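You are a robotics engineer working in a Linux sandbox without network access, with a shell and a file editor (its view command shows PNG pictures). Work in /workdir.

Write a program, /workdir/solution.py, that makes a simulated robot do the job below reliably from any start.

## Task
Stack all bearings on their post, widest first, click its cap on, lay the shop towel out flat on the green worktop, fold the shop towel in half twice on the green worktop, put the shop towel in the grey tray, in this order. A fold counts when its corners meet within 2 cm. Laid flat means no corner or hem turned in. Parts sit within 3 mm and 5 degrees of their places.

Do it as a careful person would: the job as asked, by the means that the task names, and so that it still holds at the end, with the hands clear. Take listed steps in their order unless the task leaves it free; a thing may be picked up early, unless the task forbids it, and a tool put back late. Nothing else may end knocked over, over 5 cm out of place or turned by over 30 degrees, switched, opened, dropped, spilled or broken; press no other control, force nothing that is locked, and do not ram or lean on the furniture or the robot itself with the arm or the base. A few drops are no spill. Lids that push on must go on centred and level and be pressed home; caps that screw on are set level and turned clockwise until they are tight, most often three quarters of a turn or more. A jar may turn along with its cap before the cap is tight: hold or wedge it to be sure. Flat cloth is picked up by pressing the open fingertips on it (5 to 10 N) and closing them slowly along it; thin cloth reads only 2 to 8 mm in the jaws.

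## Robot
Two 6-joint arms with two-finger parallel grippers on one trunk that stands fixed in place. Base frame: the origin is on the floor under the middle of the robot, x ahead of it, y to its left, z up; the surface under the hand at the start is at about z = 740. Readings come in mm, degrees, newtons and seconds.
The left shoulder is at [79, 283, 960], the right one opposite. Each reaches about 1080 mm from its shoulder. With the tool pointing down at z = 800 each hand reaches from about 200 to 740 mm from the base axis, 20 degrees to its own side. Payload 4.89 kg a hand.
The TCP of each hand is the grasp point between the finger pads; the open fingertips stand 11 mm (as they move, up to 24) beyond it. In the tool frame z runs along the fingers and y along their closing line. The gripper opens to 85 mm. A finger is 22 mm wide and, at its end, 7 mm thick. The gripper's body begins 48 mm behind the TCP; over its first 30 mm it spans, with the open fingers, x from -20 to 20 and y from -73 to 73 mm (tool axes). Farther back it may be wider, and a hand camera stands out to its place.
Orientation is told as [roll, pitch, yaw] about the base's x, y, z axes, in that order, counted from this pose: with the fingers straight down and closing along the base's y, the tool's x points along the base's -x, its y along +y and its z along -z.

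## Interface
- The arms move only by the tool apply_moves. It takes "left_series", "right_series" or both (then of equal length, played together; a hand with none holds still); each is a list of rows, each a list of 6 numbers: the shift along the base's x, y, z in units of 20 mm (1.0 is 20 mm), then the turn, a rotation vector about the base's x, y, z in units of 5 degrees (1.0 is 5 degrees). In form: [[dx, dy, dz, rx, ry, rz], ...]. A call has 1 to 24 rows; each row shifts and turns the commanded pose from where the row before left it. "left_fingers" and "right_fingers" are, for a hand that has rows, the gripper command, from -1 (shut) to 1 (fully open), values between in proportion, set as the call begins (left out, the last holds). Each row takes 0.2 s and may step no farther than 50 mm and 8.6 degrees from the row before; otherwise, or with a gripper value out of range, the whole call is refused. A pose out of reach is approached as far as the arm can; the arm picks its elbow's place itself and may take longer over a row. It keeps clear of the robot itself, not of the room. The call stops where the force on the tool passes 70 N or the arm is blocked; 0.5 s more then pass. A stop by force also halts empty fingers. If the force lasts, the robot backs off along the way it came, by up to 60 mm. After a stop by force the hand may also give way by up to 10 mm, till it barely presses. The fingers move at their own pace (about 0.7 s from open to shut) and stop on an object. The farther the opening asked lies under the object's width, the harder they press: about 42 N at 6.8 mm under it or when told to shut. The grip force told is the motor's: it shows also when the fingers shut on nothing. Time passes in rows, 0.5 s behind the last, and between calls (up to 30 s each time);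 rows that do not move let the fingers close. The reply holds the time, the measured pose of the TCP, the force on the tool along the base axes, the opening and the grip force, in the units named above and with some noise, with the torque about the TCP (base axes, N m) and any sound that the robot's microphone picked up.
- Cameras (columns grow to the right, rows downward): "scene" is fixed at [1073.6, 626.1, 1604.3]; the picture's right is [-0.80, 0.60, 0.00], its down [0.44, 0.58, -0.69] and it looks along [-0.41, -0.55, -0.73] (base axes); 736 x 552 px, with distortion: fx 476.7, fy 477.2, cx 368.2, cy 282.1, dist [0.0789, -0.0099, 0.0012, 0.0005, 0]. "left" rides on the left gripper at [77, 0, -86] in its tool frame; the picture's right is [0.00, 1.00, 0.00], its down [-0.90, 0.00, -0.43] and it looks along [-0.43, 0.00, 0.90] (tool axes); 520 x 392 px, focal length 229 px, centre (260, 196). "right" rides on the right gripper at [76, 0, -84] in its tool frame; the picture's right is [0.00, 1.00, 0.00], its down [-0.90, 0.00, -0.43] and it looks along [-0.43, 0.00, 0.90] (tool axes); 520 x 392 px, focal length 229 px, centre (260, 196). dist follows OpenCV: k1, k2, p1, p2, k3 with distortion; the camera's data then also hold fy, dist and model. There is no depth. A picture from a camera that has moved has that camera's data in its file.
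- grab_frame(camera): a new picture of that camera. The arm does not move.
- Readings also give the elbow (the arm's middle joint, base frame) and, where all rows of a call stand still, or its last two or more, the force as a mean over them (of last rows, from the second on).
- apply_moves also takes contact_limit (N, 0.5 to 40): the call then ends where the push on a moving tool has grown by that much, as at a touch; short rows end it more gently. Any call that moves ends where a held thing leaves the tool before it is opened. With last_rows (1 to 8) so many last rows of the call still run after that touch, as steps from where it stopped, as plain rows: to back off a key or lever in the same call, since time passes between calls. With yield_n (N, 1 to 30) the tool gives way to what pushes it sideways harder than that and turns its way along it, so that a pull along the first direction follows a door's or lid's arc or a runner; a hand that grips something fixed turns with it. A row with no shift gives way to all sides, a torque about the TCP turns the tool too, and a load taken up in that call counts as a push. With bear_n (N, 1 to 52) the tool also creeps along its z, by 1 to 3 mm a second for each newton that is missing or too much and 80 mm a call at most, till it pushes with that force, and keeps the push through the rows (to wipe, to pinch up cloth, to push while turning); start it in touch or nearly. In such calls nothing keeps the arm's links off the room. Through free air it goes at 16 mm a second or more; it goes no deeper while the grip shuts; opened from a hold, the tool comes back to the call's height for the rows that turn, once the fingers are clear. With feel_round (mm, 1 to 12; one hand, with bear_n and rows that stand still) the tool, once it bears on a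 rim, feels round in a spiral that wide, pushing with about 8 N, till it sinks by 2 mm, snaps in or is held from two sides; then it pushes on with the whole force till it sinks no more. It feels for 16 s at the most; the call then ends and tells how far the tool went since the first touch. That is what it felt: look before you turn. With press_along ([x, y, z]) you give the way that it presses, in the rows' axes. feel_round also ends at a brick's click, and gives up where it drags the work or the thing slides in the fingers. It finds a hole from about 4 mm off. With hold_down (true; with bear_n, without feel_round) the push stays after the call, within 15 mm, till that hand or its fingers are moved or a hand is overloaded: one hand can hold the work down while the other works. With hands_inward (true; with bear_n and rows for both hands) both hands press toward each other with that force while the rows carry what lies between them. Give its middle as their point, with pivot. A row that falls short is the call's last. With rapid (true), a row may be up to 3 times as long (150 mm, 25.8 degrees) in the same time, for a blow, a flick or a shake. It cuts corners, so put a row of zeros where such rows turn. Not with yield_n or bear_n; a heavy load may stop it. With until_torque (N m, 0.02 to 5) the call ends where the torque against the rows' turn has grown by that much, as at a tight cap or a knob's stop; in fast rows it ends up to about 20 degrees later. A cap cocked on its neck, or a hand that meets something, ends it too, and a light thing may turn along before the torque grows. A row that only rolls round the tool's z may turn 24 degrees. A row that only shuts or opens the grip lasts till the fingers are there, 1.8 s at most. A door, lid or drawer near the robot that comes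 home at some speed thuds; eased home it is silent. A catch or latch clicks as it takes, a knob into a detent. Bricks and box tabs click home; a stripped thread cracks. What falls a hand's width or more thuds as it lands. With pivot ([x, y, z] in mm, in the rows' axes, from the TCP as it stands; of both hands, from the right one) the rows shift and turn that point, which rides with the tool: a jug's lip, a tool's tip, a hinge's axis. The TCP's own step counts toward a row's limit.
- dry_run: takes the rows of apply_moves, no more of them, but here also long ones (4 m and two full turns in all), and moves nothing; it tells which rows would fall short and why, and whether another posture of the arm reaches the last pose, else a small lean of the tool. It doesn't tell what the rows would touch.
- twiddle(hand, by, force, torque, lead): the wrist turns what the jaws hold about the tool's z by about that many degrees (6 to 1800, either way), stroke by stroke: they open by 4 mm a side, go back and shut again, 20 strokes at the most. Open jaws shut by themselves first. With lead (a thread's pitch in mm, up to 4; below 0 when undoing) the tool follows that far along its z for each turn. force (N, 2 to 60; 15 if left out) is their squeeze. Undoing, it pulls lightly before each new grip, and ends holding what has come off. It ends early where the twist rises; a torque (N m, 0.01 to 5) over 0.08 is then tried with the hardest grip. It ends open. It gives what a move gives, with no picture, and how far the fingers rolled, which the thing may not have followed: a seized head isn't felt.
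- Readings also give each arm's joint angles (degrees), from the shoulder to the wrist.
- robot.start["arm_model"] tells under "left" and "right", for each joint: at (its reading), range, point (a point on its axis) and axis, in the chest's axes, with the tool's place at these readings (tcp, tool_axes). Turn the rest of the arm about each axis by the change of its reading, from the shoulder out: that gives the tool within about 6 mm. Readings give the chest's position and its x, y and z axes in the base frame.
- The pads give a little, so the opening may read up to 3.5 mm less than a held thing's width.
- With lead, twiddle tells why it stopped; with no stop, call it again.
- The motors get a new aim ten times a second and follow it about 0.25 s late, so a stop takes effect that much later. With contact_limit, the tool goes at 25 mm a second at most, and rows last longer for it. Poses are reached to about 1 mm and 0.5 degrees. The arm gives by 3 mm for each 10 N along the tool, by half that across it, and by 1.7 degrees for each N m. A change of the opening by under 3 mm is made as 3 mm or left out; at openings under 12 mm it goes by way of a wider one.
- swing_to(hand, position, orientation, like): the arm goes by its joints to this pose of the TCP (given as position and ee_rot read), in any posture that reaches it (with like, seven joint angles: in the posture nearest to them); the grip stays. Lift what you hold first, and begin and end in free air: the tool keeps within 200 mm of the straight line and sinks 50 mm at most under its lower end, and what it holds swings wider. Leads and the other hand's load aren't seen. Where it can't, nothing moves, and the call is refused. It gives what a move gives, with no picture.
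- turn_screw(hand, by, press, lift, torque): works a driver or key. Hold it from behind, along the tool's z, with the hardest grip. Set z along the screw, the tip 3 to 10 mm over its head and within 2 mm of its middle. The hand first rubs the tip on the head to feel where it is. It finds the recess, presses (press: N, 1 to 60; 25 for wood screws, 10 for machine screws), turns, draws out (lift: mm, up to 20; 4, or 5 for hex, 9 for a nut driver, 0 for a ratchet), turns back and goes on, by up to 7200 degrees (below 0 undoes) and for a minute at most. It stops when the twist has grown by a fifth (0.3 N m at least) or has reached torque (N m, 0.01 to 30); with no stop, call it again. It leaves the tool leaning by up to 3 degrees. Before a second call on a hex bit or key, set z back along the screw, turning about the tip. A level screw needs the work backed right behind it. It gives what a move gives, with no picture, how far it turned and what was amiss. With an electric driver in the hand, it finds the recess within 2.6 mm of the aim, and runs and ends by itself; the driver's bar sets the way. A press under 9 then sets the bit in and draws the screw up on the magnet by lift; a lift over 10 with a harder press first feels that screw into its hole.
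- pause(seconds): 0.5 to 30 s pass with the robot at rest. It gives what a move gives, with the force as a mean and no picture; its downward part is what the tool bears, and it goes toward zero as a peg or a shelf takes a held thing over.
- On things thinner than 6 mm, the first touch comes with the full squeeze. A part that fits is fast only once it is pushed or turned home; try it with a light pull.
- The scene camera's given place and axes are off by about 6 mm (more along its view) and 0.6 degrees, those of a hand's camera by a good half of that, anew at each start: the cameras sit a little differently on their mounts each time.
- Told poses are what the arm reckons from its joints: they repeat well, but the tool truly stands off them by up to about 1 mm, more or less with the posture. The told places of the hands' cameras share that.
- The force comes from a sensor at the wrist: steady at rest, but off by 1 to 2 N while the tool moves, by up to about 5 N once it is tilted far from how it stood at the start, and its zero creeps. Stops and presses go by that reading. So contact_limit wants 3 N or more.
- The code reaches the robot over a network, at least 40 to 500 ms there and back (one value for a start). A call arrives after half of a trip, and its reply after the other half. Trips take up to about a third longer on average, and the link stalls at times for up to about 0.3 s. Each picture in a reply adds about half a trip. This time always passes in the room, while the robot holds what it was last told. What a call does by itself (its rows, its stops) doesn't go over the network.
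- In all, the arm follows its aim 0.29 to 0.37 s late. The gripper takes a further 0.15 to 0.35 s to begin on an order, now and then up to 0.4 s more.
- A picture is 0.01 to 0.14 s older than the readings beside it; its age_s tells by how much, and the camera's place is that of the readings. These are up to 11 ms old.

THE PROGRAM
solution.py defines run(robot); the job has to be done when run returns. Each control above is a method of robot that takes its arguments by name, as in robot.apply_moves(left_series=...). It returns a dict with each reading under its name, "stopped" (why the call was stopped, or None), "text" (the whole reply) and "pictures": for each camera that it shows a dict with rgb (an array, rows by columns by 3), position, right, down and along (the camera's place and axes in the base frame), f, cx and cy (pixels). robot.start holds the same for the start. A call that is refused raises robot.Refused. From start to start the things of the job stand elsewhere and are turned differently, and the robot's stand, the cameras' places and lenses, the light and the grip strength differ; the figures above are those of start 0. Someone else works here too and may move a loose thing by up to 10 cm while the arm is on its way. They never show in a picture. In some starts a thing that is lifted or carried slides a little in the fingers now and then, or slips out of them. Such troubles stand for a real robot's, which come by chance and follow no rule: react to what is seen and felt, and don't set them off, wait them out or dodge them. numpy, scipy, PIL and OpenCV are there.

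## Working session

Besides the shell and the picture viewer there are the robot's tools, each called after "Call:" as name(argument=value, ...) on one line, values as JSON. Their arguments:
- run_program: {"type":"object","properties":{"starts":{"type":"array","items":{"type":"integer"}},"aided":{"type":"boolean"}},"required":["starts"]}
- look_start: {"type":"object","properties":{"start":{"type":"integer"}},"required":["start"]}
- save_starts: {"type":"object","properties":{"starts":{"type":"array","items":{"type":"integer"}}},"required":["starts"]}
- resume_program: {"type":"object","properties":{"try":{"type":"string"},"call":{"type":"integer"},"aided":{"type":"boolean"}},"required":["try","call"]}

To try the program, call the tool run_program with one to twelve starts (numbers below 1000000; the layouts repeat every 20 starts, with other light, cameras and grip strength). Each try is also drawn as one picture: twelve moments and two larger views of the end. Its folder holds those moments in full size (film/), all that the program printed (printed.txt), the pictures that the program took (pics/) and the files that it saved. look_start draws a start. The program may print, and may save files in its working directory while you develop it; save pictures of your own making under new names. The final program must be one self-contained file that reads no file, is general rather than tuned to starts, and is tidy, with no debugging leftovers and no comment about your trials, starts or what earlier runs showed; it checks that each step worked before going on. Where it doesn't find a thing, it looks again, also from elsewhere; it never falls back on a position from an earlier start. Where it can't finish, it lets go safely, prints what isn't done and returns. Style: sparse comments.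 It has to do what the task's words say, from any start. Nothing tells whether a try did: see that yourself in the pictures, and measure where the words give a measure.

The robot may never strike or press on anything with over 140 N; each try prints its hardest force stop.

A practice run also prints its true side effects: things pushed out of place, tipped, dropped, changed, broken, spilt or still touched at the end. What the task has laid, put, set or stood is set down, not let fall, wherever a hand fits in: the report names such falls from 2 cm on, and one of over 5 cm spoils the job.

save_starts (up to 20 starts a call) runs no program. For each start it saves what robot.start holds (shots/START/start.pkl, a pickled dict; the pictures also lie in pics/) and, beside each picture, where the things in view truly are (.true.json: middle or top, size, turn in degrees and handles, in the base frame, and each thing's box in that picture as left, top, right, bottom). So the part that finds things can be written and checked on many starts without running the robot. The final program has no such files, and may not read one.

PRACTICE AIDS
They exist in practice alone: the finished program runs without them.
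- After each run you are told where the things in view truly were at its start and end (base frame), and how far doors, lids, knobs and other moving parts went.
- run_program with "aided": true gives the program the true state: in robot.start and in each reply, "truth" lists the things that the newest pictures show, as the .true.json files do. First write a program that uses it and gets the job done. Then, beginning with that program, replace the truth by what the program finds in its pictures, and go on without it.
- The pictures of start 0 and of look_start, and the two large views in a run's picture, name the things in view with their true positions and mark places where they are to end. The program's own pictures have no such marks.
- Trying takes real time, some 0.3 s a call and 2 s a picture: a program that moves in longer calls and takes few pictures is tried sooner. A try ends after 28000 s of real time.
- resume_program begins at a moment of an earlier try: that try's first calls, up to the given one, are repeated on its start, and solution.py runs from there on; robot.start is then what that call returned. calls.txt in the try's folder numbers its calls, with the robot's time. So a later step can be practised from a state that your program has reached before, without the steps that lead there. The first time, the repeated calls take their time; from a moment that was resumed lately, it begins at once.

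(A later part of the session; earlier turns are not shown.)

View /workdir/pics/m.png

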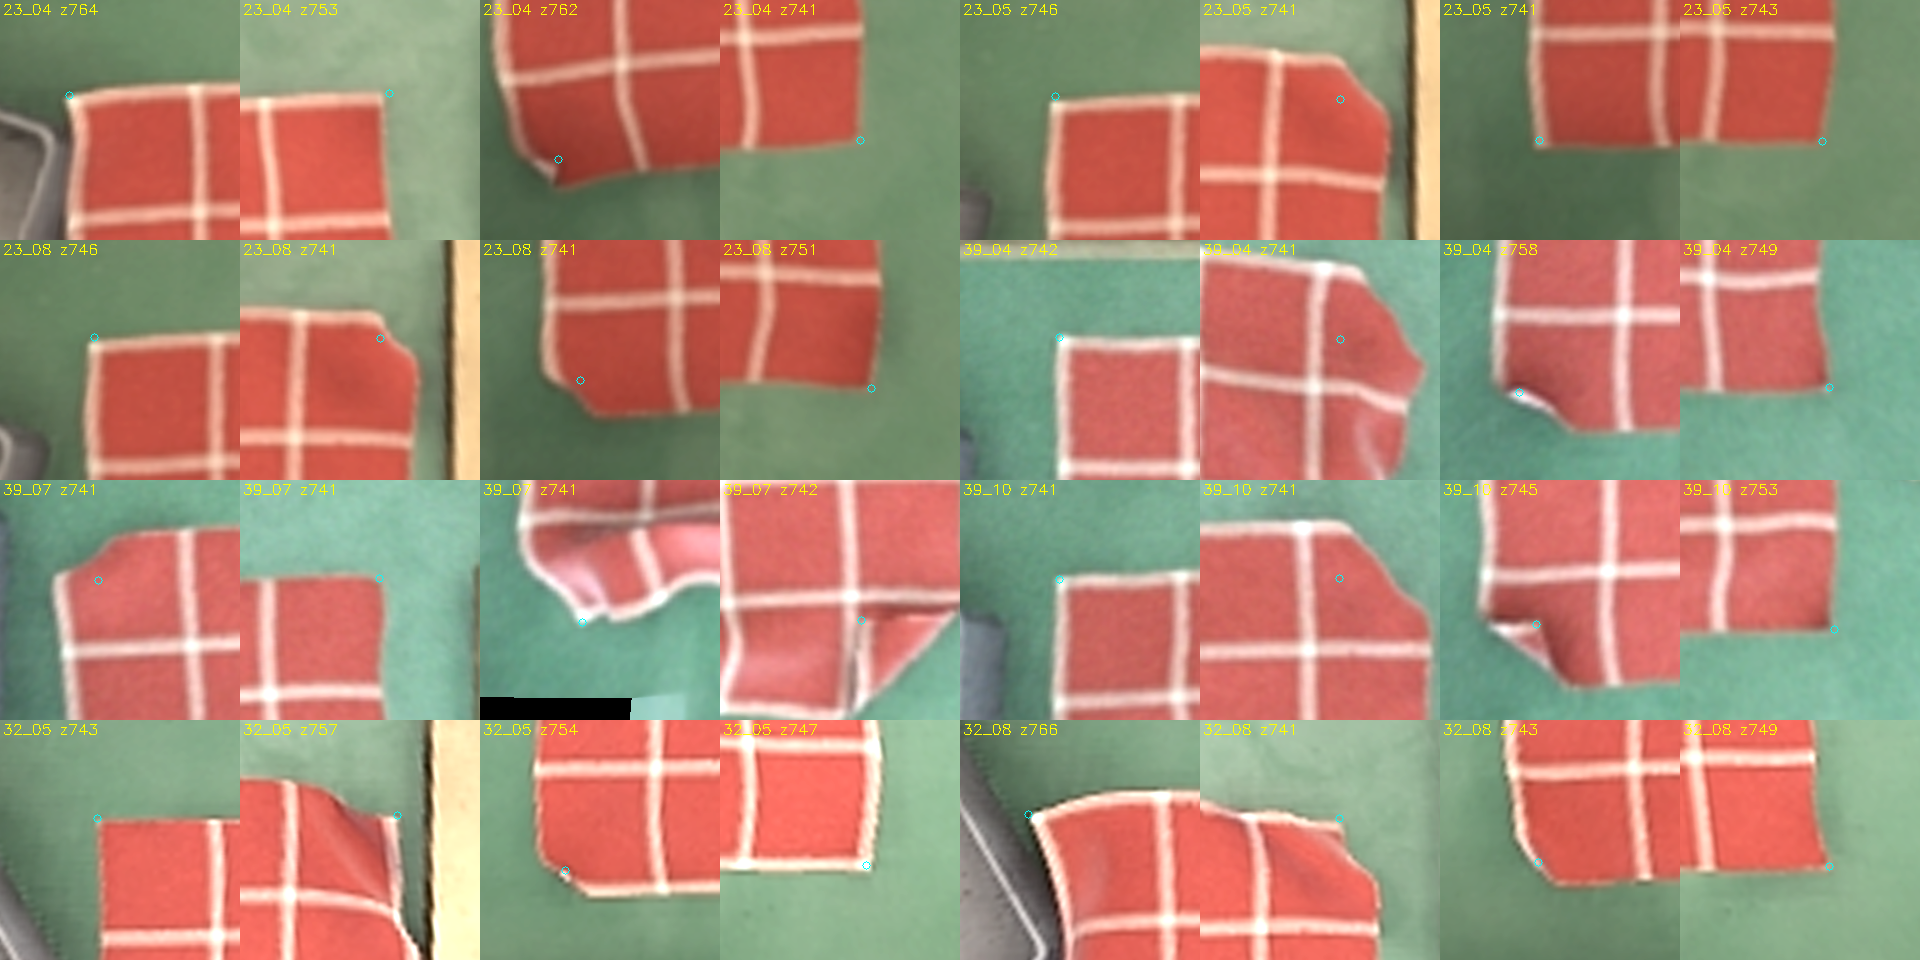

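```bash
cd /workdir; ls; ls src dev; wc -l src/*
```

```text
dev
pics
runs
shots
solution.py
src
start0
dev:
base0.py
build.sh
bx.sh
crop.py
dbg.py
exp2.py
exp3.py
exp_common.py
fake.py
layouts.py
lg.sh
load.py
m10.py
m11.py
m12.py
m13.py
m14.py
m15.py
m20.py
m21.py
m30.py
m40.py
m41.py
m42.py
m43.py
m44.py
m50.py
m8.py
m9.py
main_exp4.py
mont.py
mounts.pkl
old2_p6.py
old3_p6.py
old4_p5.py
old4_p6.py
old4_p7.py
old4_p8.py
old_p3.py
old_p5.py
old_p6.py
smoke.py
src_ctx7
t_bench.py
t_cal.py
t_cap.py
t_cap2.py
t_cap3.py
t_close.py
t_cloth.py
t_corner.py
t_corners.py
t_cq.py
t_fing.py
t_frame.py
t_part.py
t_pk.py
t_ring.py
t_seal.py
t_stripe.py
t_tray.py
t_zoom.py

src:
p0_head.py
p1_rig.py
p2_view.py
p3_parts.py
p4_stack.py
p5_cloth.py
p6_towel.py
p7_flat.py
p8_fold.py
p9_main.py
  110 src/p0_head.py
  126 src/p1_rig.py
  188 src/p2_view.py
  291 src/p3_parts.py
  380 src/p4_stack.py
  151 src/p5_cloth.py
  130 src/p6_towel.py
  173 src/p7_flat.py
  168 src/p8_fold.py
   30 src/p9_main.py
 1747 total
```

```bash
cd /workdir; cat src/p0*.py src/p1*.py
```

```text
"""Stack the bearings, cap the post, then flatten, fold and put away the shop towel."""
import itertools
from types import SimpleNamespace as Item

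import cv2
import numpy as np
from scipy import ndimage
from scipy.optimize import least_squares, linear_sum_assignment
from scipy.signal import fftconvolve
from scipy.spatial.transform import Rotation

HANDS = ("left", "right")
SIDE = {"left": 1, "right": -1}
WIDE_OPEN = dict.fromkeys(HANDS, 85)
FINGERS_DOWN = np.diag([-1.0, 1.0, -1.0])
UP = np.array([0.0, 0.0, 1.0])
TOP = 740.0


class Unfinished(Exception):
    """A step of the job cannot be completed."""


def norm(v):
    return float(np.linalg.norm(v))


def unit(v):
    return np.asarray(v, float) / max(norm(v), 1e-9)


def wrap(angle, period=360.0):
    return (angle + period / 2) % period - period / 2


def heading(v):
    return float(np.degrees(np.arctan2(v[1], v[0])))


def direction(angle):
    return np.array([np.cos(np.radians(angle)), np.sin(np.radians(angle))])


def perp(v):
    return np.array([-v[1], v[0]])


def scatter(points):
    return max(norm(a - b) for a, b in itertools.combinations(points, 2))


def pose(xy, z, yaw=0.0, pitch=0.0, roll=0.0):
    return np.array([xy[0], xy[1], z, roll, pitch, yaw], float)


def axes(p):
    return Rotation.from_euler("xyz", p[3:], degrees=True).as_matrix() @ FINGERS_DOWN


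def oriented(position, tool, yaw):
    """The pose with these tool axes, its yaw counted near a given one."""
    angles = Rotation.from_matrix(tool @ FINGERS_DOWN).as_euler("xyz", degrees=True)
    return np.r_[position, angles[:2], yaw + wrap(angles[2] - yaw)]


def placed(p, grasped, point):
    """The pose moved so that a point given in the tool frame comes to a place."""
    return np.r_[point - axes(p) @ grasped, p[3:]]


def slant(normal):
    return float(np.degrees(np.arccos(np.clip(normal[2], -1, 1))))


def shifted(p, dx=0.0, dy=0.0, dz=0.0):
    return p + np.array([dx, dy, dz, 0, 0, 0])


def at_height(p, z):
    return shifted(p, dz=z - p[2])


def eased(n):
    t = np.arange(1, n + 1) / n
    return t - 0.7 * np.sin(2 * np.pi * t) / (2 * np.pi)


def tip_reach(opening):
    """How far the fingertips stand beyond the TCP; they swing on 57 mm links."""
    return 57 * np.sqrt(1 - (opening / 114 - 0.105) ** 2) - 32.7


def tips(p, opening=0.0):
    return p[:3] + tip_reach(opening) * axes(p)[:, 2]


def by_tips(xy, z, yaw, pitch=0.0, roll=0.0):
    """The pose that brings the shut fingertips to a point."""
    p = pose(xy, z, yaw, pitch, roll)
    return shifted(p, *(-tip_reach(0) * axes(p)[:, 2]))


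def backed(p, distance):
    return shifted(p, *(-distance * axes(p)[:, 2]))


def turned(v, angle):
    return v[0] * direction(angle) + v[1] * direction(angle + 90)


# Balls that wrap a hand above its fingers: middles in the tool frame, and radii.
HAND_BALLS = np.array([(0, 0, -15, 22), (0, 48, -62, 27), (0, -48, -62, 27), (0, 0, -110, 48), (0, 0, -170, 50),
                       (0, 0, -230, 55), (50, 0, -110, 25), (77, 0, -92, 27)], float)


def balls(p):
    return p[:3] + HAND_BALLS[:, :3] @ axes(p).T


def hands_apart(left, right):
    gaps = np.linalg.norm(balls(left)[:, None] - balls(right), axis=-1) - HAND_BALLS[:, 3:] - HAND_BALLS[:, 3]
    return gaps.min() > 6


class Rig:
    """The two arms, driven by absolute poses [x, y, z, roll, pitch, yaw]."""

    def __init__(self, robot):
        self.robot = robot
        self.state = robot.start
        self.sounds = ""
        self.mount = {hand: np.zeros(6) for hand in HANDS}

    def pose(self, hand):
        p = np.array([*self.state[hand + "_position"], *self.state[hand + "_ee_rot"]], float)
        arm = -SIDE[hand] * self.state[hand + "_joint angles"][0]
        p[5] = arm + wrap(p[5] - arm)
        return p

    def opening(self, hand):
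        return self.state[hand + "_opening"]

    def force(self, hand):
        return np.array(self.state.get(hand + "_mean force", self.state[hand + "_ft_force"]), float)

    @staticmethod
    def neutral_yaw(hand, xy):
        """The yaw at which the wrist is in the middle of its travel."""
        arm = np.asarray(xy[:2]) - (60, 420 * SIDE[hand])
        return heading(arm) + SIDE[hand] * np.degrees(np.arcsin(min(0.9, 127 / norm(arm))))

    def rows(self, ways, step, turn):
        """Rows that take each hand through its poses, all hands in step."""
        ways = {hand: [self.pose(hand), *np.atleast_2d(way)] for hand, way in ways.items()}
        rows = {hand: [] for hand in ways}
        for k in range(len(next(iter(ways.values()))) - 1):
            legs = [way[k + 1] - way[k] for way in ways.values()]
            n = int(max(np.ceil(max(norm(d[:3]) / step, 1.15 * norm(d[3:]) / turn, 1)) for d in legs))
            for hand, way in ways.items():
                points = np.linspace(way[k], way[k + 1], n + 1)
                    twist = Rotation.from_matrix(axes(b) @ axes(a).T).as_rotvec(degrees=True)
                    rows[hand].append([float(v) for v in (*(b[:3] - a[:3]) / 20, *twist / 5)])
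        return rows

    def play(self, rows, fingers=None, **options):
        count = len(next(iter(rows.values())))
        for first in range(0, count, 24):
            call = {hand + "_series": series[first:first + 24] for hand, series in rows.items()}
            for hand, opening in (fingers or {}).items():
                call[hand + "_fingers"] = float(np.clip(opening / 42.5 - 1, -1, 1))
            self.state = self.robot.apply_moves(**call, **options)
            self.sounds += str(self.state.get("heard", ""))
            dbg_move(self, rows, fingers, options)
            if self.state["stopped"]:
                return False
        return True

    def move(self, ways, fingers=None, step=48.0, turn=8.4, **options):
        """True unless the move was stopped on the way."""
        return self.play(self.rows(ways, step, turn), fingers, **options)

    def travel(self, ways, fingers=None):
        """A brisk move through free air; True if every hand got there."""
        self.move(ways, fingers, step=70.0, turn=18.0, rapid=True)
        return self.arrived(ways)

    def follow(self, ways):
        """Moves along paths to their ends, even if a hand loses its load on the way."""
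        for _ in range(3):
            self.move(ways)
            if self.arrived(ways):
                return True
            gone = np.argmin(sum(np.linalg.norm(np.array(way) - self.pose(hand), axis=1) for hand, way in ways.items()))
            ways = {hand: way[min(gone + 1, len(way) - 1):] for hand, way in ways.items()}
        return False

    def arrived(self, ways, within=8.0):
        return all(norm(self.pose(hand) - np.atleast_2d(way)[-1]) < within for hand, way in ways.items())

    def stay(self, hands, rows=1, fingers=None, **options):
        return self.play({hand: [[0.0] * 6] * rows for hand in hands}, fingers, **options)

    def grip(self, fingers, **options):
        return self.stay(fingers, 1, fingers, **options)

    def reaches(self, ways):
        """Whether the arms could follow these poses, clear of each other."""
        legs = len(np.atleast_2d(next(iter(ways.values()))))
        left, right = (np.vstack([self.pose(hand), ways.get(hand, [self.pose(hand)] * legs)]) for hand in HANDS)
        for k, t in itertools.product(range(legs), (0.25, 0.5, 0.75, 1.0)):
            if not hands_apart(left[k] + t * (left[k + 1] - left[k]), right[k] + t * (right[k + 1] - right[k])):
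                dbg("   hands meet", k, t)
                return False
        for step, turn in ((150, 45), (300, 90), (900, 170)):
            rows = self.rows(ways, step, turn)
            if len(next(iter(rows.values()))) <= max(24, legs):
                break
        try:
            reply = self.robot.dry_run(**{hand + "_series": series for hand, series in rows.items()})
        except self.robot.Refused:
            return False
        dbg_if("fall short" in reply["text"], "   dry:", reply["text"][:170])
        return "fall short" not in reply["text"]

    def calibrate(self, hand):
        """Finds how the hand's camera sits, unless that is known; the fingers must be fully open."""
        if not self.mount[hand].any():
            self.mount[hand] = self.look(hand).mount_error()

    def look(self, hand):
        reply = self.robot.grab_frame(camera=hand)
        dbg_truth(reply)
        return View(reply["pictures"][hand], self.pose(hand), self.opening(hand)).remounted(self.mount[hand])
```

```bash
cd /workdir; cat src/p2*.py src/p3*.py
```

```text
# Edges of a finger pad in the tool frame: their ends, and the side that looks brighter.
PAD_EDGES = (((11.2, 43.95, -23), (11.2, 43.95, 8), (0, 1, 0)),
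             ((11.2, 49.17, -23), (11.2, 49.17, -3), (0, -1, 0)),
             ((11.2, 45.2, -26.45), (11.2, 48.0, -26.45), (0, 0, 1)),
             ((-7, 42.5, 10.72), (7, 42.5, 10.72), (0, 0, 1)),
             ((-10.48, 42.5, -20), (-10.48, 42.5, 6), (-1, 0, 0)))
# Half of the open gripper's outline in its camera's picture, from the middle column.
GRIPPER = np.array([(0, 350), (-68, 350), (-66, 215), (-108, 215), (-160, 276), (-262, 294), (-262, 400)])


def slope(image, pixels, normals):
    """How much an image rises over one pixel along the normals."""
    ends = [pixels + way * normals for way in (0.5, -0.5)]
    high, low = (ndimage.map_coordinates(image, [p[..., 1], p[..., 0]], order=3, mode="nearest", prefilter=False)
                 for p in ends)
    return high - low


class View:
    """A picture from a hand camera, with the geometry to go between pixels and the base frame."""

    def __init__(self, picture, tool, opening):
        self.picture, self.tool, self.opening = picture, tool, opening
        self.rgb = np.asarray(picture["rgb"])
        self.cache = None
        self.free = np.pad(np.full(np.subtract(self.rgb.shape[:2], 2), 255, np.uint8), 1)
        cv2.fillPoly(self.free, [np.vstack([GRIPPER, GRIPPER[::-1] * (-1, 1)]) + (260, 0)], 0)
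        self.focal = np.array([picture["f"], picture.get("fy", picture["f"])], float)
        self.centre = np.array([picture["cx"], picture["cy"]], float) - 0.5
        self.origin = np.array(picture["position"], float)
        self.frame = np.array([picture["right"], picture["down"], picture["along"]], float)

    def remounted(self, mount):
        """The same picture for a camera shifted (mm) and turned (degrees) in its own axes."""
        view = View(self.picture, self.tool, self.opening)
        view.origin = view.origin + mount[:3] @ view.frame
        view.frame = Rotation.from_rotvec(mount[3:], degrees=True).as_matrix().T @ view.frame
        return view

    def mount_error(self):
        """How the camera sits on its mount, from the edges of the fully open finger pads in the picture."""
        points, along, brighter = [], [], []
        for mirror in (np.array([1, 1, 1]), np.array([1, -1, 1])):
            for a, b, normal in PAD_EDGES:
                for point in np.linspace(a, b, 7):
                    points.append(self.tool[:3] + axes(self.tool) @ (point * mirror))
                    along.append(axes(self.tool) @ (unit(np.subtract(b, a)) * mirror))
                    brighter.append(axes(self.tool) @ (normal * mirror))
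        points = np.array(points)
        pixels = self.project(points)
        normals = np.array([unit(perp(t)) for t in self.project(points + along) - pixels])
        normals *= np.sign(((self.project(points + brighter) - pixels) * normals).sum(1))[:, None]
        grey = cv2.GaussianBlur(self.rgb.astype(np.float32).mean(-1), (0, 0), 0.7)
        shifts = np.array(list(itertools.product(range(-20, 21), repeat=2)))
        for finger in np.split(np.arange(len(points)), 2):
            fits = np.clip(slope(grey, pixels[finger] + shifts[:, None], normals[finger]), -8, 8).sum(1)
            pixels[finger] += shifts[fits.argmax()]
        mount = np.zeros(6)
        for reach in (2.5, 1.5, 1.5):
            steps = np.arange(-reach, reach + 0.01, 0.05)
            profile = slope(grey, pixels[:, None] + steps[:, None] * normals[:, None], normals[:, None])
            peak = profile.argmax(1)
            clear = (peak > 0) & (peak < len(steps) - 1) & (profile.max(1) > 2.5)
            seen = pixels + steps[peak][:, None] * normals

            def misfit(m):
                off = ((self.remounted(m).project(points) - seen) * normals).sum(1)
                return np.r_[off[clear] / 0.4, m / (2.5, 2.5, 4.5, 0.22, 0.22, 0.22)]

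            mount = least_squares(misfit, mount, loss="soft_l1").x
            pixels = self.remounted(mount).project(points)
        return mount * (clear.mean() > 0.75)

    def project(self, points):
        local = (np.asarray(points, float) - self.origin) @ self.frame.T
        return self.centre + self.focal * local[..., :2] / np.maximum(local[..., 2:], 1e-3)

    def on_plane(self, pixels, z):
        flat = (np.asarray(pixels, float) - self.centre) / self.focal
        rays = np.concatenate([flat, np.ones_like(flat[..., :1])], -1) @ self.frame
        return self.origin + rays * ((z - self.origin[2]) / np.minimum(rays[..., 2:], -1e-3))

    def hide(self, point, radius):
        """Leaves a held thing out of the picture."""
        size = radius * self.focal[0] / norm(point - self.origin)
        cv2.circle(self.free, [int(v) for v in self.project(point)], int(size), 0, -1)
        self.cache = None

    def tones(self):
        """Smoothed logarithms of the colours; not a number where the gripper is in the way."""
        if self.cache is None:
            self.cache = np.log(cv2.GaussianBlur(self.rgb.astype(np.float32), (0, 0), 0.6) + 30)
            self.cache[self.free == 0] = np.nan
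        return self.cache

    def sample(self, points, image=None, mode=cv2.INTER_LINEAR):
        pixels = np.clip(self.project(points), -9, 2000).astype(np.float32)
        return cv2.remap(self.rgb if image is None else image, pixels[..., 0], pixels[..., 1], mode, None, cv2.BORDER_REPLICATE)


class Plan:
    """A top view of a level plane, put together from views; rows run along x, columns along y."""

    def __init__(self, views, low, high, z, scale=1.0):
        self.low, self.scale = np.array(low, float), scale
        grid = np.meshgrid(*(np.arange(a, b, scale) for a, b in zip(low, high)), indexing="ij")
        points = np.stack([*grid, np.full(grid[0].shape, float(z))], -1).astype(np.float32)
        total = np.zeros(points.shape, np.float32)
        weight = np.zeros(points.shape[:2], np.float32)
        for view in views:
            fade = np.clip(cv2.distanceTransform(view.free, cv2.DIST_L2, 3) / 12, 0, 1)
            near = (300 / np.linalg.norm(points - view.origin, axis=-1)) ** 24
            share = (view.sample(points, fade) ** 3 * near).astype(np.float32)
            total += share[..., None] * view.sample(points, mode=cv2.INTER_CUBIC)
            weight += share
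        self.seen = weight > 1e-20
        self.rgb = total / np.maximum(weight, 1e-20)[..., None]

    def place(self, cells):
        return self.low + np.asarray(cells, float) * self.scale

    def cell(self, xy):
        return (np.asarray(xy, float) - self.low) / self.scale

    def values(self, image, xy):
        cells = self.cell(xy)
        return ndimage.map_coordinates(image, [cells[..., 0], cells[..., 1]], order=1, output=float)

    def outline(self, mask):
        contours = cv2.findContours(mask.astype(np.uint8), cv2.RETR_EXTERNAL, cv2.CHAIN_APPROX_NONE)[0]
        return self.place(max(contours, key=cv2.contourArea)[:, 0, ::-1])


def chroma(rgb, blur=1.0):
    """Red against green, green against blue (both as shares of the brightness), and the brightness."""
    f = cv2.GaussianBlur(np.asarray(rgb, np.float32), (0, 0), blur)
    light = f.sum(-1) + 15
    return (f[..., 0] - f[..., 1]) / light, (f[..., 1] - f[..., 2]) / light, light / 3


def morph(mask, operation, size):
    disc = cv2.getStructuringElement(cv2.MORPH_ELLIPSE, (int(size) | 1, int(size) | 1))
    return cv2.morphologyEx(mask.astype(np.uint8), operation, disc) > 0


def largest(mask):
    labels, count = ndimage.label(mask)
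    if count == 0:
        return mask
    return labels == 1 + np.argmax(np.bincount(labels.ravel())[1:])


def rectangle(points):
    """The smallest rectangle round the points: middle, unit axes (the first nearest to x), sides."""
    centre, sides, angle = cv2.minAreaRect(np.asarray(points, np.float32))
    first = direction(wrap(angle, 90))
    if abs(first @ direction(angle)) < 0.7:
        sides = sides[::-1]
    return Item(centre=np.array(centre), axes=np.array([first, perp(first)]), sides=np.array(sides))


def edge_strength(view, points, normals, reach=0.0):
    """The colour step across runs of four points of each guessed outline; not a number where hidden."""
    half = max(reach, 0.8 * norm(points[0].mean(0) - view.origin) / view.focal[0])
    step = view.sample(points + half * normals, view.tones()) - view.sample(points - half * normals, view.tones())
    return np.sqrt(np.linalg.norm(step.reshape(len(points), -1, 4, 3).mean(2), axis=-1))


def support(strengths):
    """The mean strength along each guess, lower where little of it is seen."""
    strengths = np.hstack(strengths)
    return np.nansum(strengths, 1) / np.maximum(np.isfinite(strengths).sum(1), 24)


def climb(score, start, spread, rounds=12, count=150):
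    """A random search that closes in on the best guess; gives it and its score."""
    chance = np.random.default_rng(0)
    middle, cloud = np.array(start, float), np.diag(np.square(spread)) + 1e-9
    best = middle
    for _ in range(rounds):
        guesses = np.vstack([best, middle, chance.multivariate_normal(middle, cloud, count, check_valid="ignore")])
        values = score(guesses)
        good = guesses[np.argsort(-values)[:count // 12]]
        cloud = 0.25 * cloud + 0.75 * (good - middle).T @ (good - middle) / len(good)
        middle, best = good.mean(0), good[0]
    return best, float(values.max())


# Each seal's look is given in logarithms: red over green, green over blue, brightness.
BEARINGS = [Item(name=name + "-sealed bearing", width=width, bore=bore, height=height, seal=seal)
            for name, width, bore, height, seal in (
                ("white", 55, 30, 13, (0.01, 0.02, 5.6)), ("black", 52, 25, 15, (0.04, 0.05, 4.6)),
                ("blue", 47, 20, 14, (-0.18, -0.3, 5.0)), ("red", 40, 17, 12, (0.58, 0.08, 4.95)),
                ("green", 35, 15, 11, (-0.22, 0.2, 4.8)), ("orange", 32, 12, 10, (0.33, 0.36, 5.25)),
                ("brown", 26, 10, 8, (0.15, 0.1, 4.95)))]
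CAP = Item(name="cap", width=24, height=18)
POST = Item(width=80, foot=14, tip=96, outline=((40, 0), (28, 42), (20, 65), (16, 102)))
BOARD = Item(sides=np.array([320.0, 210.0]), height=9)
TRAY = Item(sides=np.array([271.0, 271.0]), height=34, floor=4)
DECK = TOP + BOARD.height
RIM = TOP + TRAY.height


def spokes(normals, count=32):
    """Unit vectors all round each normal."""
    u = np.cross(np.where(abs(normals[:, 1:2]) < 0.9, (0, 1, 0), (1, 0, 0)), normals)
    u /= np.linalg.norm(u, axis=1, keepdims=True)
    angles = np.linspace(0, 2 * np.pi, count, endpoint=False)[:, None]
    return u[:, None] * np.cos(angles) + np.cross(normals, u)[:, None] * np.sin(angles)


def leaning(slopes):
    normals = np.c_[slopes, np.ones(len(slopes))]
    return normals / np.linalg.norm(normals, axis=1, keepdims=True)


def face_support(views, part, guesses):
    """How well a bearing's four circles and its seal show, for guesses of the middle and slope of its face."""
    radii = (part.bore + (part.width - part.bore) * np.array([0, 0.28, 0.715, 1])) / 2 + (0.7, 0, 0, -0.5)
    round_about = spokes(leaning(guesses[:, 3:]))
    out = np.tile(round_about, (1, 4, 1))
    points = guesses[:, None, :3] + np.repeat(radii, 32)[:, None] * out
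    seal = guesses[:, None, :3] + radii[1:3].mean() * round_about
    tones = np.hstack([view.sample(seal, view.tones()) for view in views])
    looks = np.dstack([-np.diff(tones), tones.mean(-1)])
    likeness = np.clip(0.5 - np.linalg.norm((looks - part.seal) * (1, 1, 0.3), axis=-1), 0, 0.42)
    return support([edge_strength(view, points, out) for view in views]) + 0.8 * support([likeness])


def fit_face(views, part, top, spread, normal=UP, rounds=12):
    """The middle and the normal of a bearing's upper face near a guess, and how clearly it shows."""
    shift, rise, tilt = spread
    start, spread = np.r_[top, normal[:2] / normal[2]], np.array([shift, shift, rise, tilt, tilt])
    best, score = climb(lambda guesses: face_support(views, part, guesses)
                        - 0.002 * np.square((guesses - start) / spread).sum(1), start, spread, rounds)
    normal = leaning(best[None, 3:])[0]
    return Item(part=part, top=best[:3], foot=best[:3] - part.height * normal, normal=normal, score=score)


def round_spots(views, low, high, count):
    """Places that circular edges run round, the clearest first."""
    offsets = np.arange(-27, 28)[:, None] + 1j * np.arange(-27, 28)
    kernel = np.exp(-2j * np.angle(offsets)) * ((abs(offsets) > 3) & (abs(offsets) < 27)) / (abs(offsets) + 3)
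    heat = 0
    for view in views:
        plan = Plan([view], low, high, DECK + 11)
        tones = np.log(cv2.GaussianBlur(plan.rgb, (0, 0), 0.7) + 30)
        edges = ((np.gradient(tones, axis=0) + 1j * np.gradient(tones, axis=1)) ** 2).sum(-1)
        edges *= morph(plan.seen, cv2.MORPH_ERODE, 7) / np.sqrt(abs(edges) + 0.002)
        heat = np.maximum(heat, ndimage.gaussian_filter(fftconvolve(edges, kernel, "same").real, 1.0))
    peaks = np.argwhere((heat == ndimage.maximum_filter(heat, 31)) & (heat > 2.0))
    return plan.place(sorted(peaks, key=lambda cell: -heat[tuple(cell)])[:count])


COMPASS = np.array([direction(angle) for angle in range(0, 360, 15)])


def cap_patch(view, near, within):
    """The cap's yellow patch in a view: where it lies, and how far it extends each way in pixels; or None."""
    tones = np.log(cv2.GaussianBlur(view.rgb.astype(np.float32), (0, 0), 0.6) + 15)
    yellow, red = tones[..., 1] - tones[..., 2], tones[..., 0] - tones[..., 1]
    labels, count = ndimage.label(morph((yellow > 0.58) & (red > -0.05) & (red < 0.5 * yellow), cv2.MORPH_OPEN, 3))
    for label in 1 + np.argsort(-np.bincount(labels.ravel(), minlength=count + 1)[1:])[:8]:
        patch = labels == label
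        place = view.on_plane(np.argwhere(patch).mean(0)[::-1], near[2])
        area = patch.sum() * (norm(place - view.origin) / view.focal[0]) ** 2
        about = morph(patch, cv2.MORPH_DILATE, 7)
        if norm(place - near) < within and 230 < area < 1100 and view.free[patch].all():
            blue = np.exp(-yellow)
            level = (np.median(blue[patch]) + np.median(blue[morph(about, cv2.MORPH_DILATE, 5) & ~about])) / 2
            fine = cv2.resize((level - blue) * about - 0.1 * ~about, None, fx=3, fy=3)
            pixels = (np.argwhere(largest(fine > 0))[:, ::-1] - 1) / 3
            return Item(place=place, extents=(pixels @ COMPASS.T).max(0) + 0.1)
    return None


def fit_cap(views, near, within, axes_to_try=(UP,)):
    """The cap's middle and axis from its outlines, or None; the axis may yet point to either end."""
    seen = [(view, patch) for view in views if (patch := cap_patch(view, near, within))]
    if not seen:
        return None
    rims = np.array([(12, 7.8), (10.8, 9), (12, -7.8), (10.8, -9)])

    def misfit(guess):
        axis = unit(guess[3:])
        points = (guess[:3] + rims[:, :1, None] * spokes(axis[None]) + rims[:, 1:, None] * axis).reshape(-1, 3)
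        off = [(view.project(points) @ COMPASS.T).max(0) - patch.extents for view, patch in seen]
        return np.r_[np.concatenate(off) / 0.4, norm(guess[3:]) - 1, (guess[2] - near[2]) / 4]

    fits = [least_squares(misfit, np.r_[seen[0][1].place, unit(axis + (0.05, 0.03, 0.02))], loss="soft_l1", max_nfev=40)
            for axis in axes_to_try]
    best = min(fits, key=lambda fit: fit.cost)
    return cap_at(best.x[:3], unit(best.x[3:]) * np.copysign(1, best.x[5]), best.cost / len(best.fun))


def cap_at(centre, normal, misfit=0.0):
    half = CAP.height / 2 * normal
    return Item(part=CAP, centre=centre, normal=normal, top=centre + half, foot=centre - half, misfit=misfit)


def closed_end_first(views, cap):
    """The cap with its normal pointing out of the closed end, as told by the end that is seen best."""
    view, way = max(itertools.product(views, (1, -1)), key=lambda c: c[1] * unit(c[0].origin - cap.centre) @ cap.normal)
    end = cap.centre + way * CAP.height / 2 * cap.normal
    light = view.sample(end + np.array([1.5, 3.0, 6.5, 8.0])[:, None, None] * spokes(cap.normal[None]), view.tones())
    light = light[..., :2].mean(-1)
    contrast = np.nanmean(abs(light[:2] - np.nanmedian(light[2:])))
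    dbg("   end contrast", contrast, way, way * unit(view.origin - cap.centre) @ cap.normal)
    return cap_at(cap.centre, cap.normal * (-way if contrast > 0.09 else way), cap.misfit)


def fit_post(views, place, spread=1.5):
    """Where the post's blue foot stands near a guess of the middle of its top, and how clearly its rim shows."""
    out = spokes(UP[None], 64)

    def score(guesses):
        rim = np.c_[guesses, np.full(len(guesses), place[2] - 0.5)][:, None] + POST.width / 2 * out
        steps = []
        for view in views:
            points = rim - (POST.foot - 1) * UP * (((view.origin - rim) * out).sum(-1, keepdims=True) > 0)
            half = 1.0 * norm(place - view.origin) / view.focal[0]
            step = view.sample(points + half * out, view.tones()) - view.sample(points - half * out, view.tones())
            steps.append(np.clip(step[..., 0] - step[..., 2], 0, None))
        return support(steps)

    best, clarity = climb(score, place[:2], (spread, spread), 8)
    return np.r_[best, place[2]], clarity


def blue_disc(plan):
    """The middle of the patch that looks most like the post's foot."""
    red, yellow, _ = chroma(plan.rgb)
    blue = (red + yellow < -0.015) & (yellow < 0.01) & plan.seen
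    reach = int(62 / plan.scale)
    radius = plan.scale * np.hypot(*np.ogrid[-reach:reach + 1, -reach:reach + 1])
    kernel = 1.0 * ((radius > 24) & (radius < POST.width / 2)) - 0.5 * ((radius > 44) & (radius < 62))
    heat = fftconvolve(blue * 1.0, kernel, "same")
    return plan.place(np.unravel_index(heat.argmax(), heat.shape))


def fit_box(views, box, guesses):
    """The place of a box of known size that stands out best from the green, near one of the guesses [x, y, yaw]."""
    along = np.linspace(-0.45, 0.45, 20)[:, None]
    normals = np.repeat([(1, 0), (0, 1), (-1, 0), (0, -1)], 20, 0)
    outline = (normals / 2 + np.tile(along, (4, 1)) * normals[:, ::-1]) * box.sides

    def score(boxes, reach):
        turn = np.exp(1j * np.radians(boxes[:, 2:]))
        points, out = (boxes[:, :2] @ (1, 1j))[:, None] + turn * (outline @ (1, 1j)), turn * (normals @ (1, 1j))
        points = np.dstack([points.real, points.imag, np.full(points.shape, TOP)])
        out = np.dstack([out.real, out.imag, 0 * out.real])
        steps = []
        for view in views:
            edge = points + box.height * UP * (((view.origin - points) * out).sum(-1, keepdims=True) < 0)
            beyond, within = (view.sample(edge + way * reach * out, view.tones()) for way in (1, -1))
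            steps.append(np.clip((beyond - within) @ (-1.0, 1.2, -0.2), -0.1, 0.24))
        return support(steps)

    best = guesses[score(np.array(guesses), 16).argmax()]
    for reach in (12, 5, 2):
        best = climb(lambda boxes: score(boxes, reach), best, (reach, reach, reach / 3), 6)[0]
    first = direction(best[2])
    return Item(centre=best[:2], axes=np.array([first, perp(first)]), sides=box.sides, yaw=best[2],
                score=score(best[None], 6)[0])


def outside(box, xy):
    """How far places lie outside a rectangle; below zero within it."""
    beyond = abs((np.asarray(xy)[..., :2] - box.centre) @ box.axes.T) - box.sides / 2
    return np.linalg.norm(np.maximum(beyond, 0), axis=-1) + np.minimum(beyond.max(-1), 0)


def greens(plan):
    red, yellow, _ = chroma(plan.rgb)
    return (yellow - red > 0.07) & (red < -0.015) & (yellow > 0.01) & plan.seen


def overview(rig):
    """Views of the whole worktop from both hands."""
    views = []
    for left, right, pitch in (((500, 330), (500, -130), 18), ((720, 170), (720, -330), -6), ((480, 60), (500, -560), 18)):
        rig.travel({"left": pose(left, 1100, 0, pitch), "right": pose(right, 1100, 0, pitch)}, WIDE_OPEN)
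        for hand in HANDS:
            rig.calibrate(hand)
            views.append(rig.look(hand))
    dbg_views("overview", views, mount=rig.mount)
    return views


class Bench:
    """Where the worktop and the fixed things on it are, from an overview."""

    def __init__(self, views):
        area = (120, -1000), (1150, 700), TOP, 2.0
        self.plan = plan = Plan(views, *area)
        bare = largest(morph(np.any([greens(Plan([view], *area)) for view in views], 0), cv2.MORPH_OPEN, 5))
        if bare.sum() < 4e4:
            raise Unfinished("the green worktop is not in sight")
        cells = np.argwhere(bare)
        rows, columns = bare[bare.sum(1) > 100], bare[:, bare.sum(0) > 100]
        near = plan.place((np.percentile(columns.argmax(0), 25), np.percentile(rows.argmax(1), 25)))
        far = plan.place((cells[:, 0].max(), rows.shape[1] - np.percentile(rows[:, ::-1].argmax(1), 25)))
        self.front = near[0]
        self.worktop = Item(centre=(near + far) / 2, axes=np.eye(2), sides=far - near)
        self.places = plan.place(np.moveaxis(np.indices(bare.shape), 0, -1))
        covered = ~bare & morph(plan.seen, cv2.MORPH_ERODE, 7) & (outside(self.worktop, self.places) < -6)
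        red, yellow, _ = chroma(plan.rgb, 2)
        warmth = red + yellow - np.median((red + yellow)[bare])
        towel = morph((red > 0.1) & (yellow < 0.5 * red), cv2.MORPH_OPEN, 3)
        towel = morph(largest(morph(towel, cv2.MORPH_CLOSE, 11)), cv2.MORPH_DILATE, 25)
        self.board = fit_box(views, BOARD, self.guesses(covered & ~towel & (warmth > 0.085) & (yellow > 0.05)))
        self.tray = fit_box(views, TRAY, self.guesses(covered & (abs(warmth - 0.03) < 0.05)))
        other = covered & ~towel & (outside(self.board, self.places) > 45) & (outside(self.tray, self.places) > 15)
        self.room = 2.0 * ndimage.distance_transform_edt(~morph(other, cv2.MORPH_OPEN, 9))
        self.post = None
        self.find_post(views)

    def guesses(self, mask):
        mask = ndimage.binary_fill_holes(largest(morph(mask, cv2.MORPH_OPEN, 5)))
        if mask.sum() < 4000:
            raise Unfinished("the board or the tray is not in sight")
        steps = range(-120, 121, 20)
        return np.r_[rectangle(self.places[mask]).centre, 0] + list(itertools.product(steps, steps, range(0, 180, 9)))

    def floor(self, xy):
        return DECK if outside(self.board, xy) < 0 else TOP + TRAY.floor * (outside(self.tray, xy) < 0)

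    def find_tray(self, views):
        """Notes the tray's new place and gives True, if the views show that it was moved."""
        known = np.r_[self.tray.centre, self.tray.yaw]
        steps = range(-112, 113, 16)
        near, far = (fit_box(views, TRAY, known + np.array(list(offsets)))
                     for offsets in ([(0, 0, 0)], itertools.product(steps, steps, range(-42, 43, 7))))
        found = far if far.score > near.score + 0.03 else near
        moved = found.score > 0.12 and (norm(found.centre - known[:2]) > 12 or abs(found.yaw - known[2]) > 5)
        dbg("   tray", known, near.centre, near.score * 100, far.centre, far.score * 100, moved)
        if moved:
            self.tray = found
        return moved

    def find_post(self, views):
        """Notes the middle of the top of the post's foot, if the views show it."""
        guess = blue_disc(Plan(views, self.board.centre - 270, self.board.centre + 270, DECK + POST.foot, 1.5))
        post, clarity = fit_post(views, np.r_[guess, self.floor(guess) + POST.foot], 3.0)
        dbg("   post", post, clarity)
        if clarity > 0.12:
            self.post = post
        elif self.post is None:
            raise Unfinished("the post is not in sight")
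        return clarity > 0.12

    def gap(self, p, opening, loose=(), post=True):
        """How far a hand at this pose keeps off the things on the worktop; loose ones are (place, radius, top)."""
        pads = [(x, way * (opening / 2 + 3.5), tip_reach(opening) - back, 4)
                for way in (1, -1) for x in (-7, 0, 7) for back in (4, 16, 30)]
        shape = np.vstack([pads, HAND_BALLS[1:]])
        middles = p[:3] + shape[:, :3] @ axes(p).T
        xy = middles[:, :2]
        if post:
            loose = [*loose, *((self.post, radius, self.post[2] + top) for radius, top in POST.outline)]
        things = [(outside(self.board, xy), DECK), (abs(outside(self.tray, xy) + 3) - 3, RIM),
                  (self.plan.values(self.room, xy) + 0.5, TOP + 60),
                  *((np.linalg.norm(xy - place[:2], axis=1) - radius, top) for place, radius, top in loose)]
        return min((np.hypot(np.maximum(aside, 0), np.maximum(middles[:, 2] - top, 0)) - shape[:, 3]).min()
                   for aside, top in things)

    def clear(self, p, opening):
        return self.gap(p, opening) > 0.5

    def clearance(self, xy):
        """How far places on the worktop lie from the things on it and from its edge."""
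        return np.min([outside(self.board, xy), outside(self.tray, xy), -outside(self.worktop, xy),
                       self.plan.values(self.room, xy)], 0)

    def place_for(self, x, outline):
        """A place for an outline between board and tray, as far toward the robot's middle as a margin allows."""
        edges = np.vstack([np.linspace(a, b, 20) for a, b in zip(outline, np.roll(outline, 1, 0))])
        places = [np.array([x, y]) for y in np.arange(self.tray.centre[1] + 170, self.board.centre[1] - 140)]
        return max(places, key=lambda place: min(self.clearance(place + edges).min(), 40) - 0.02 * abs(place[1]))
```

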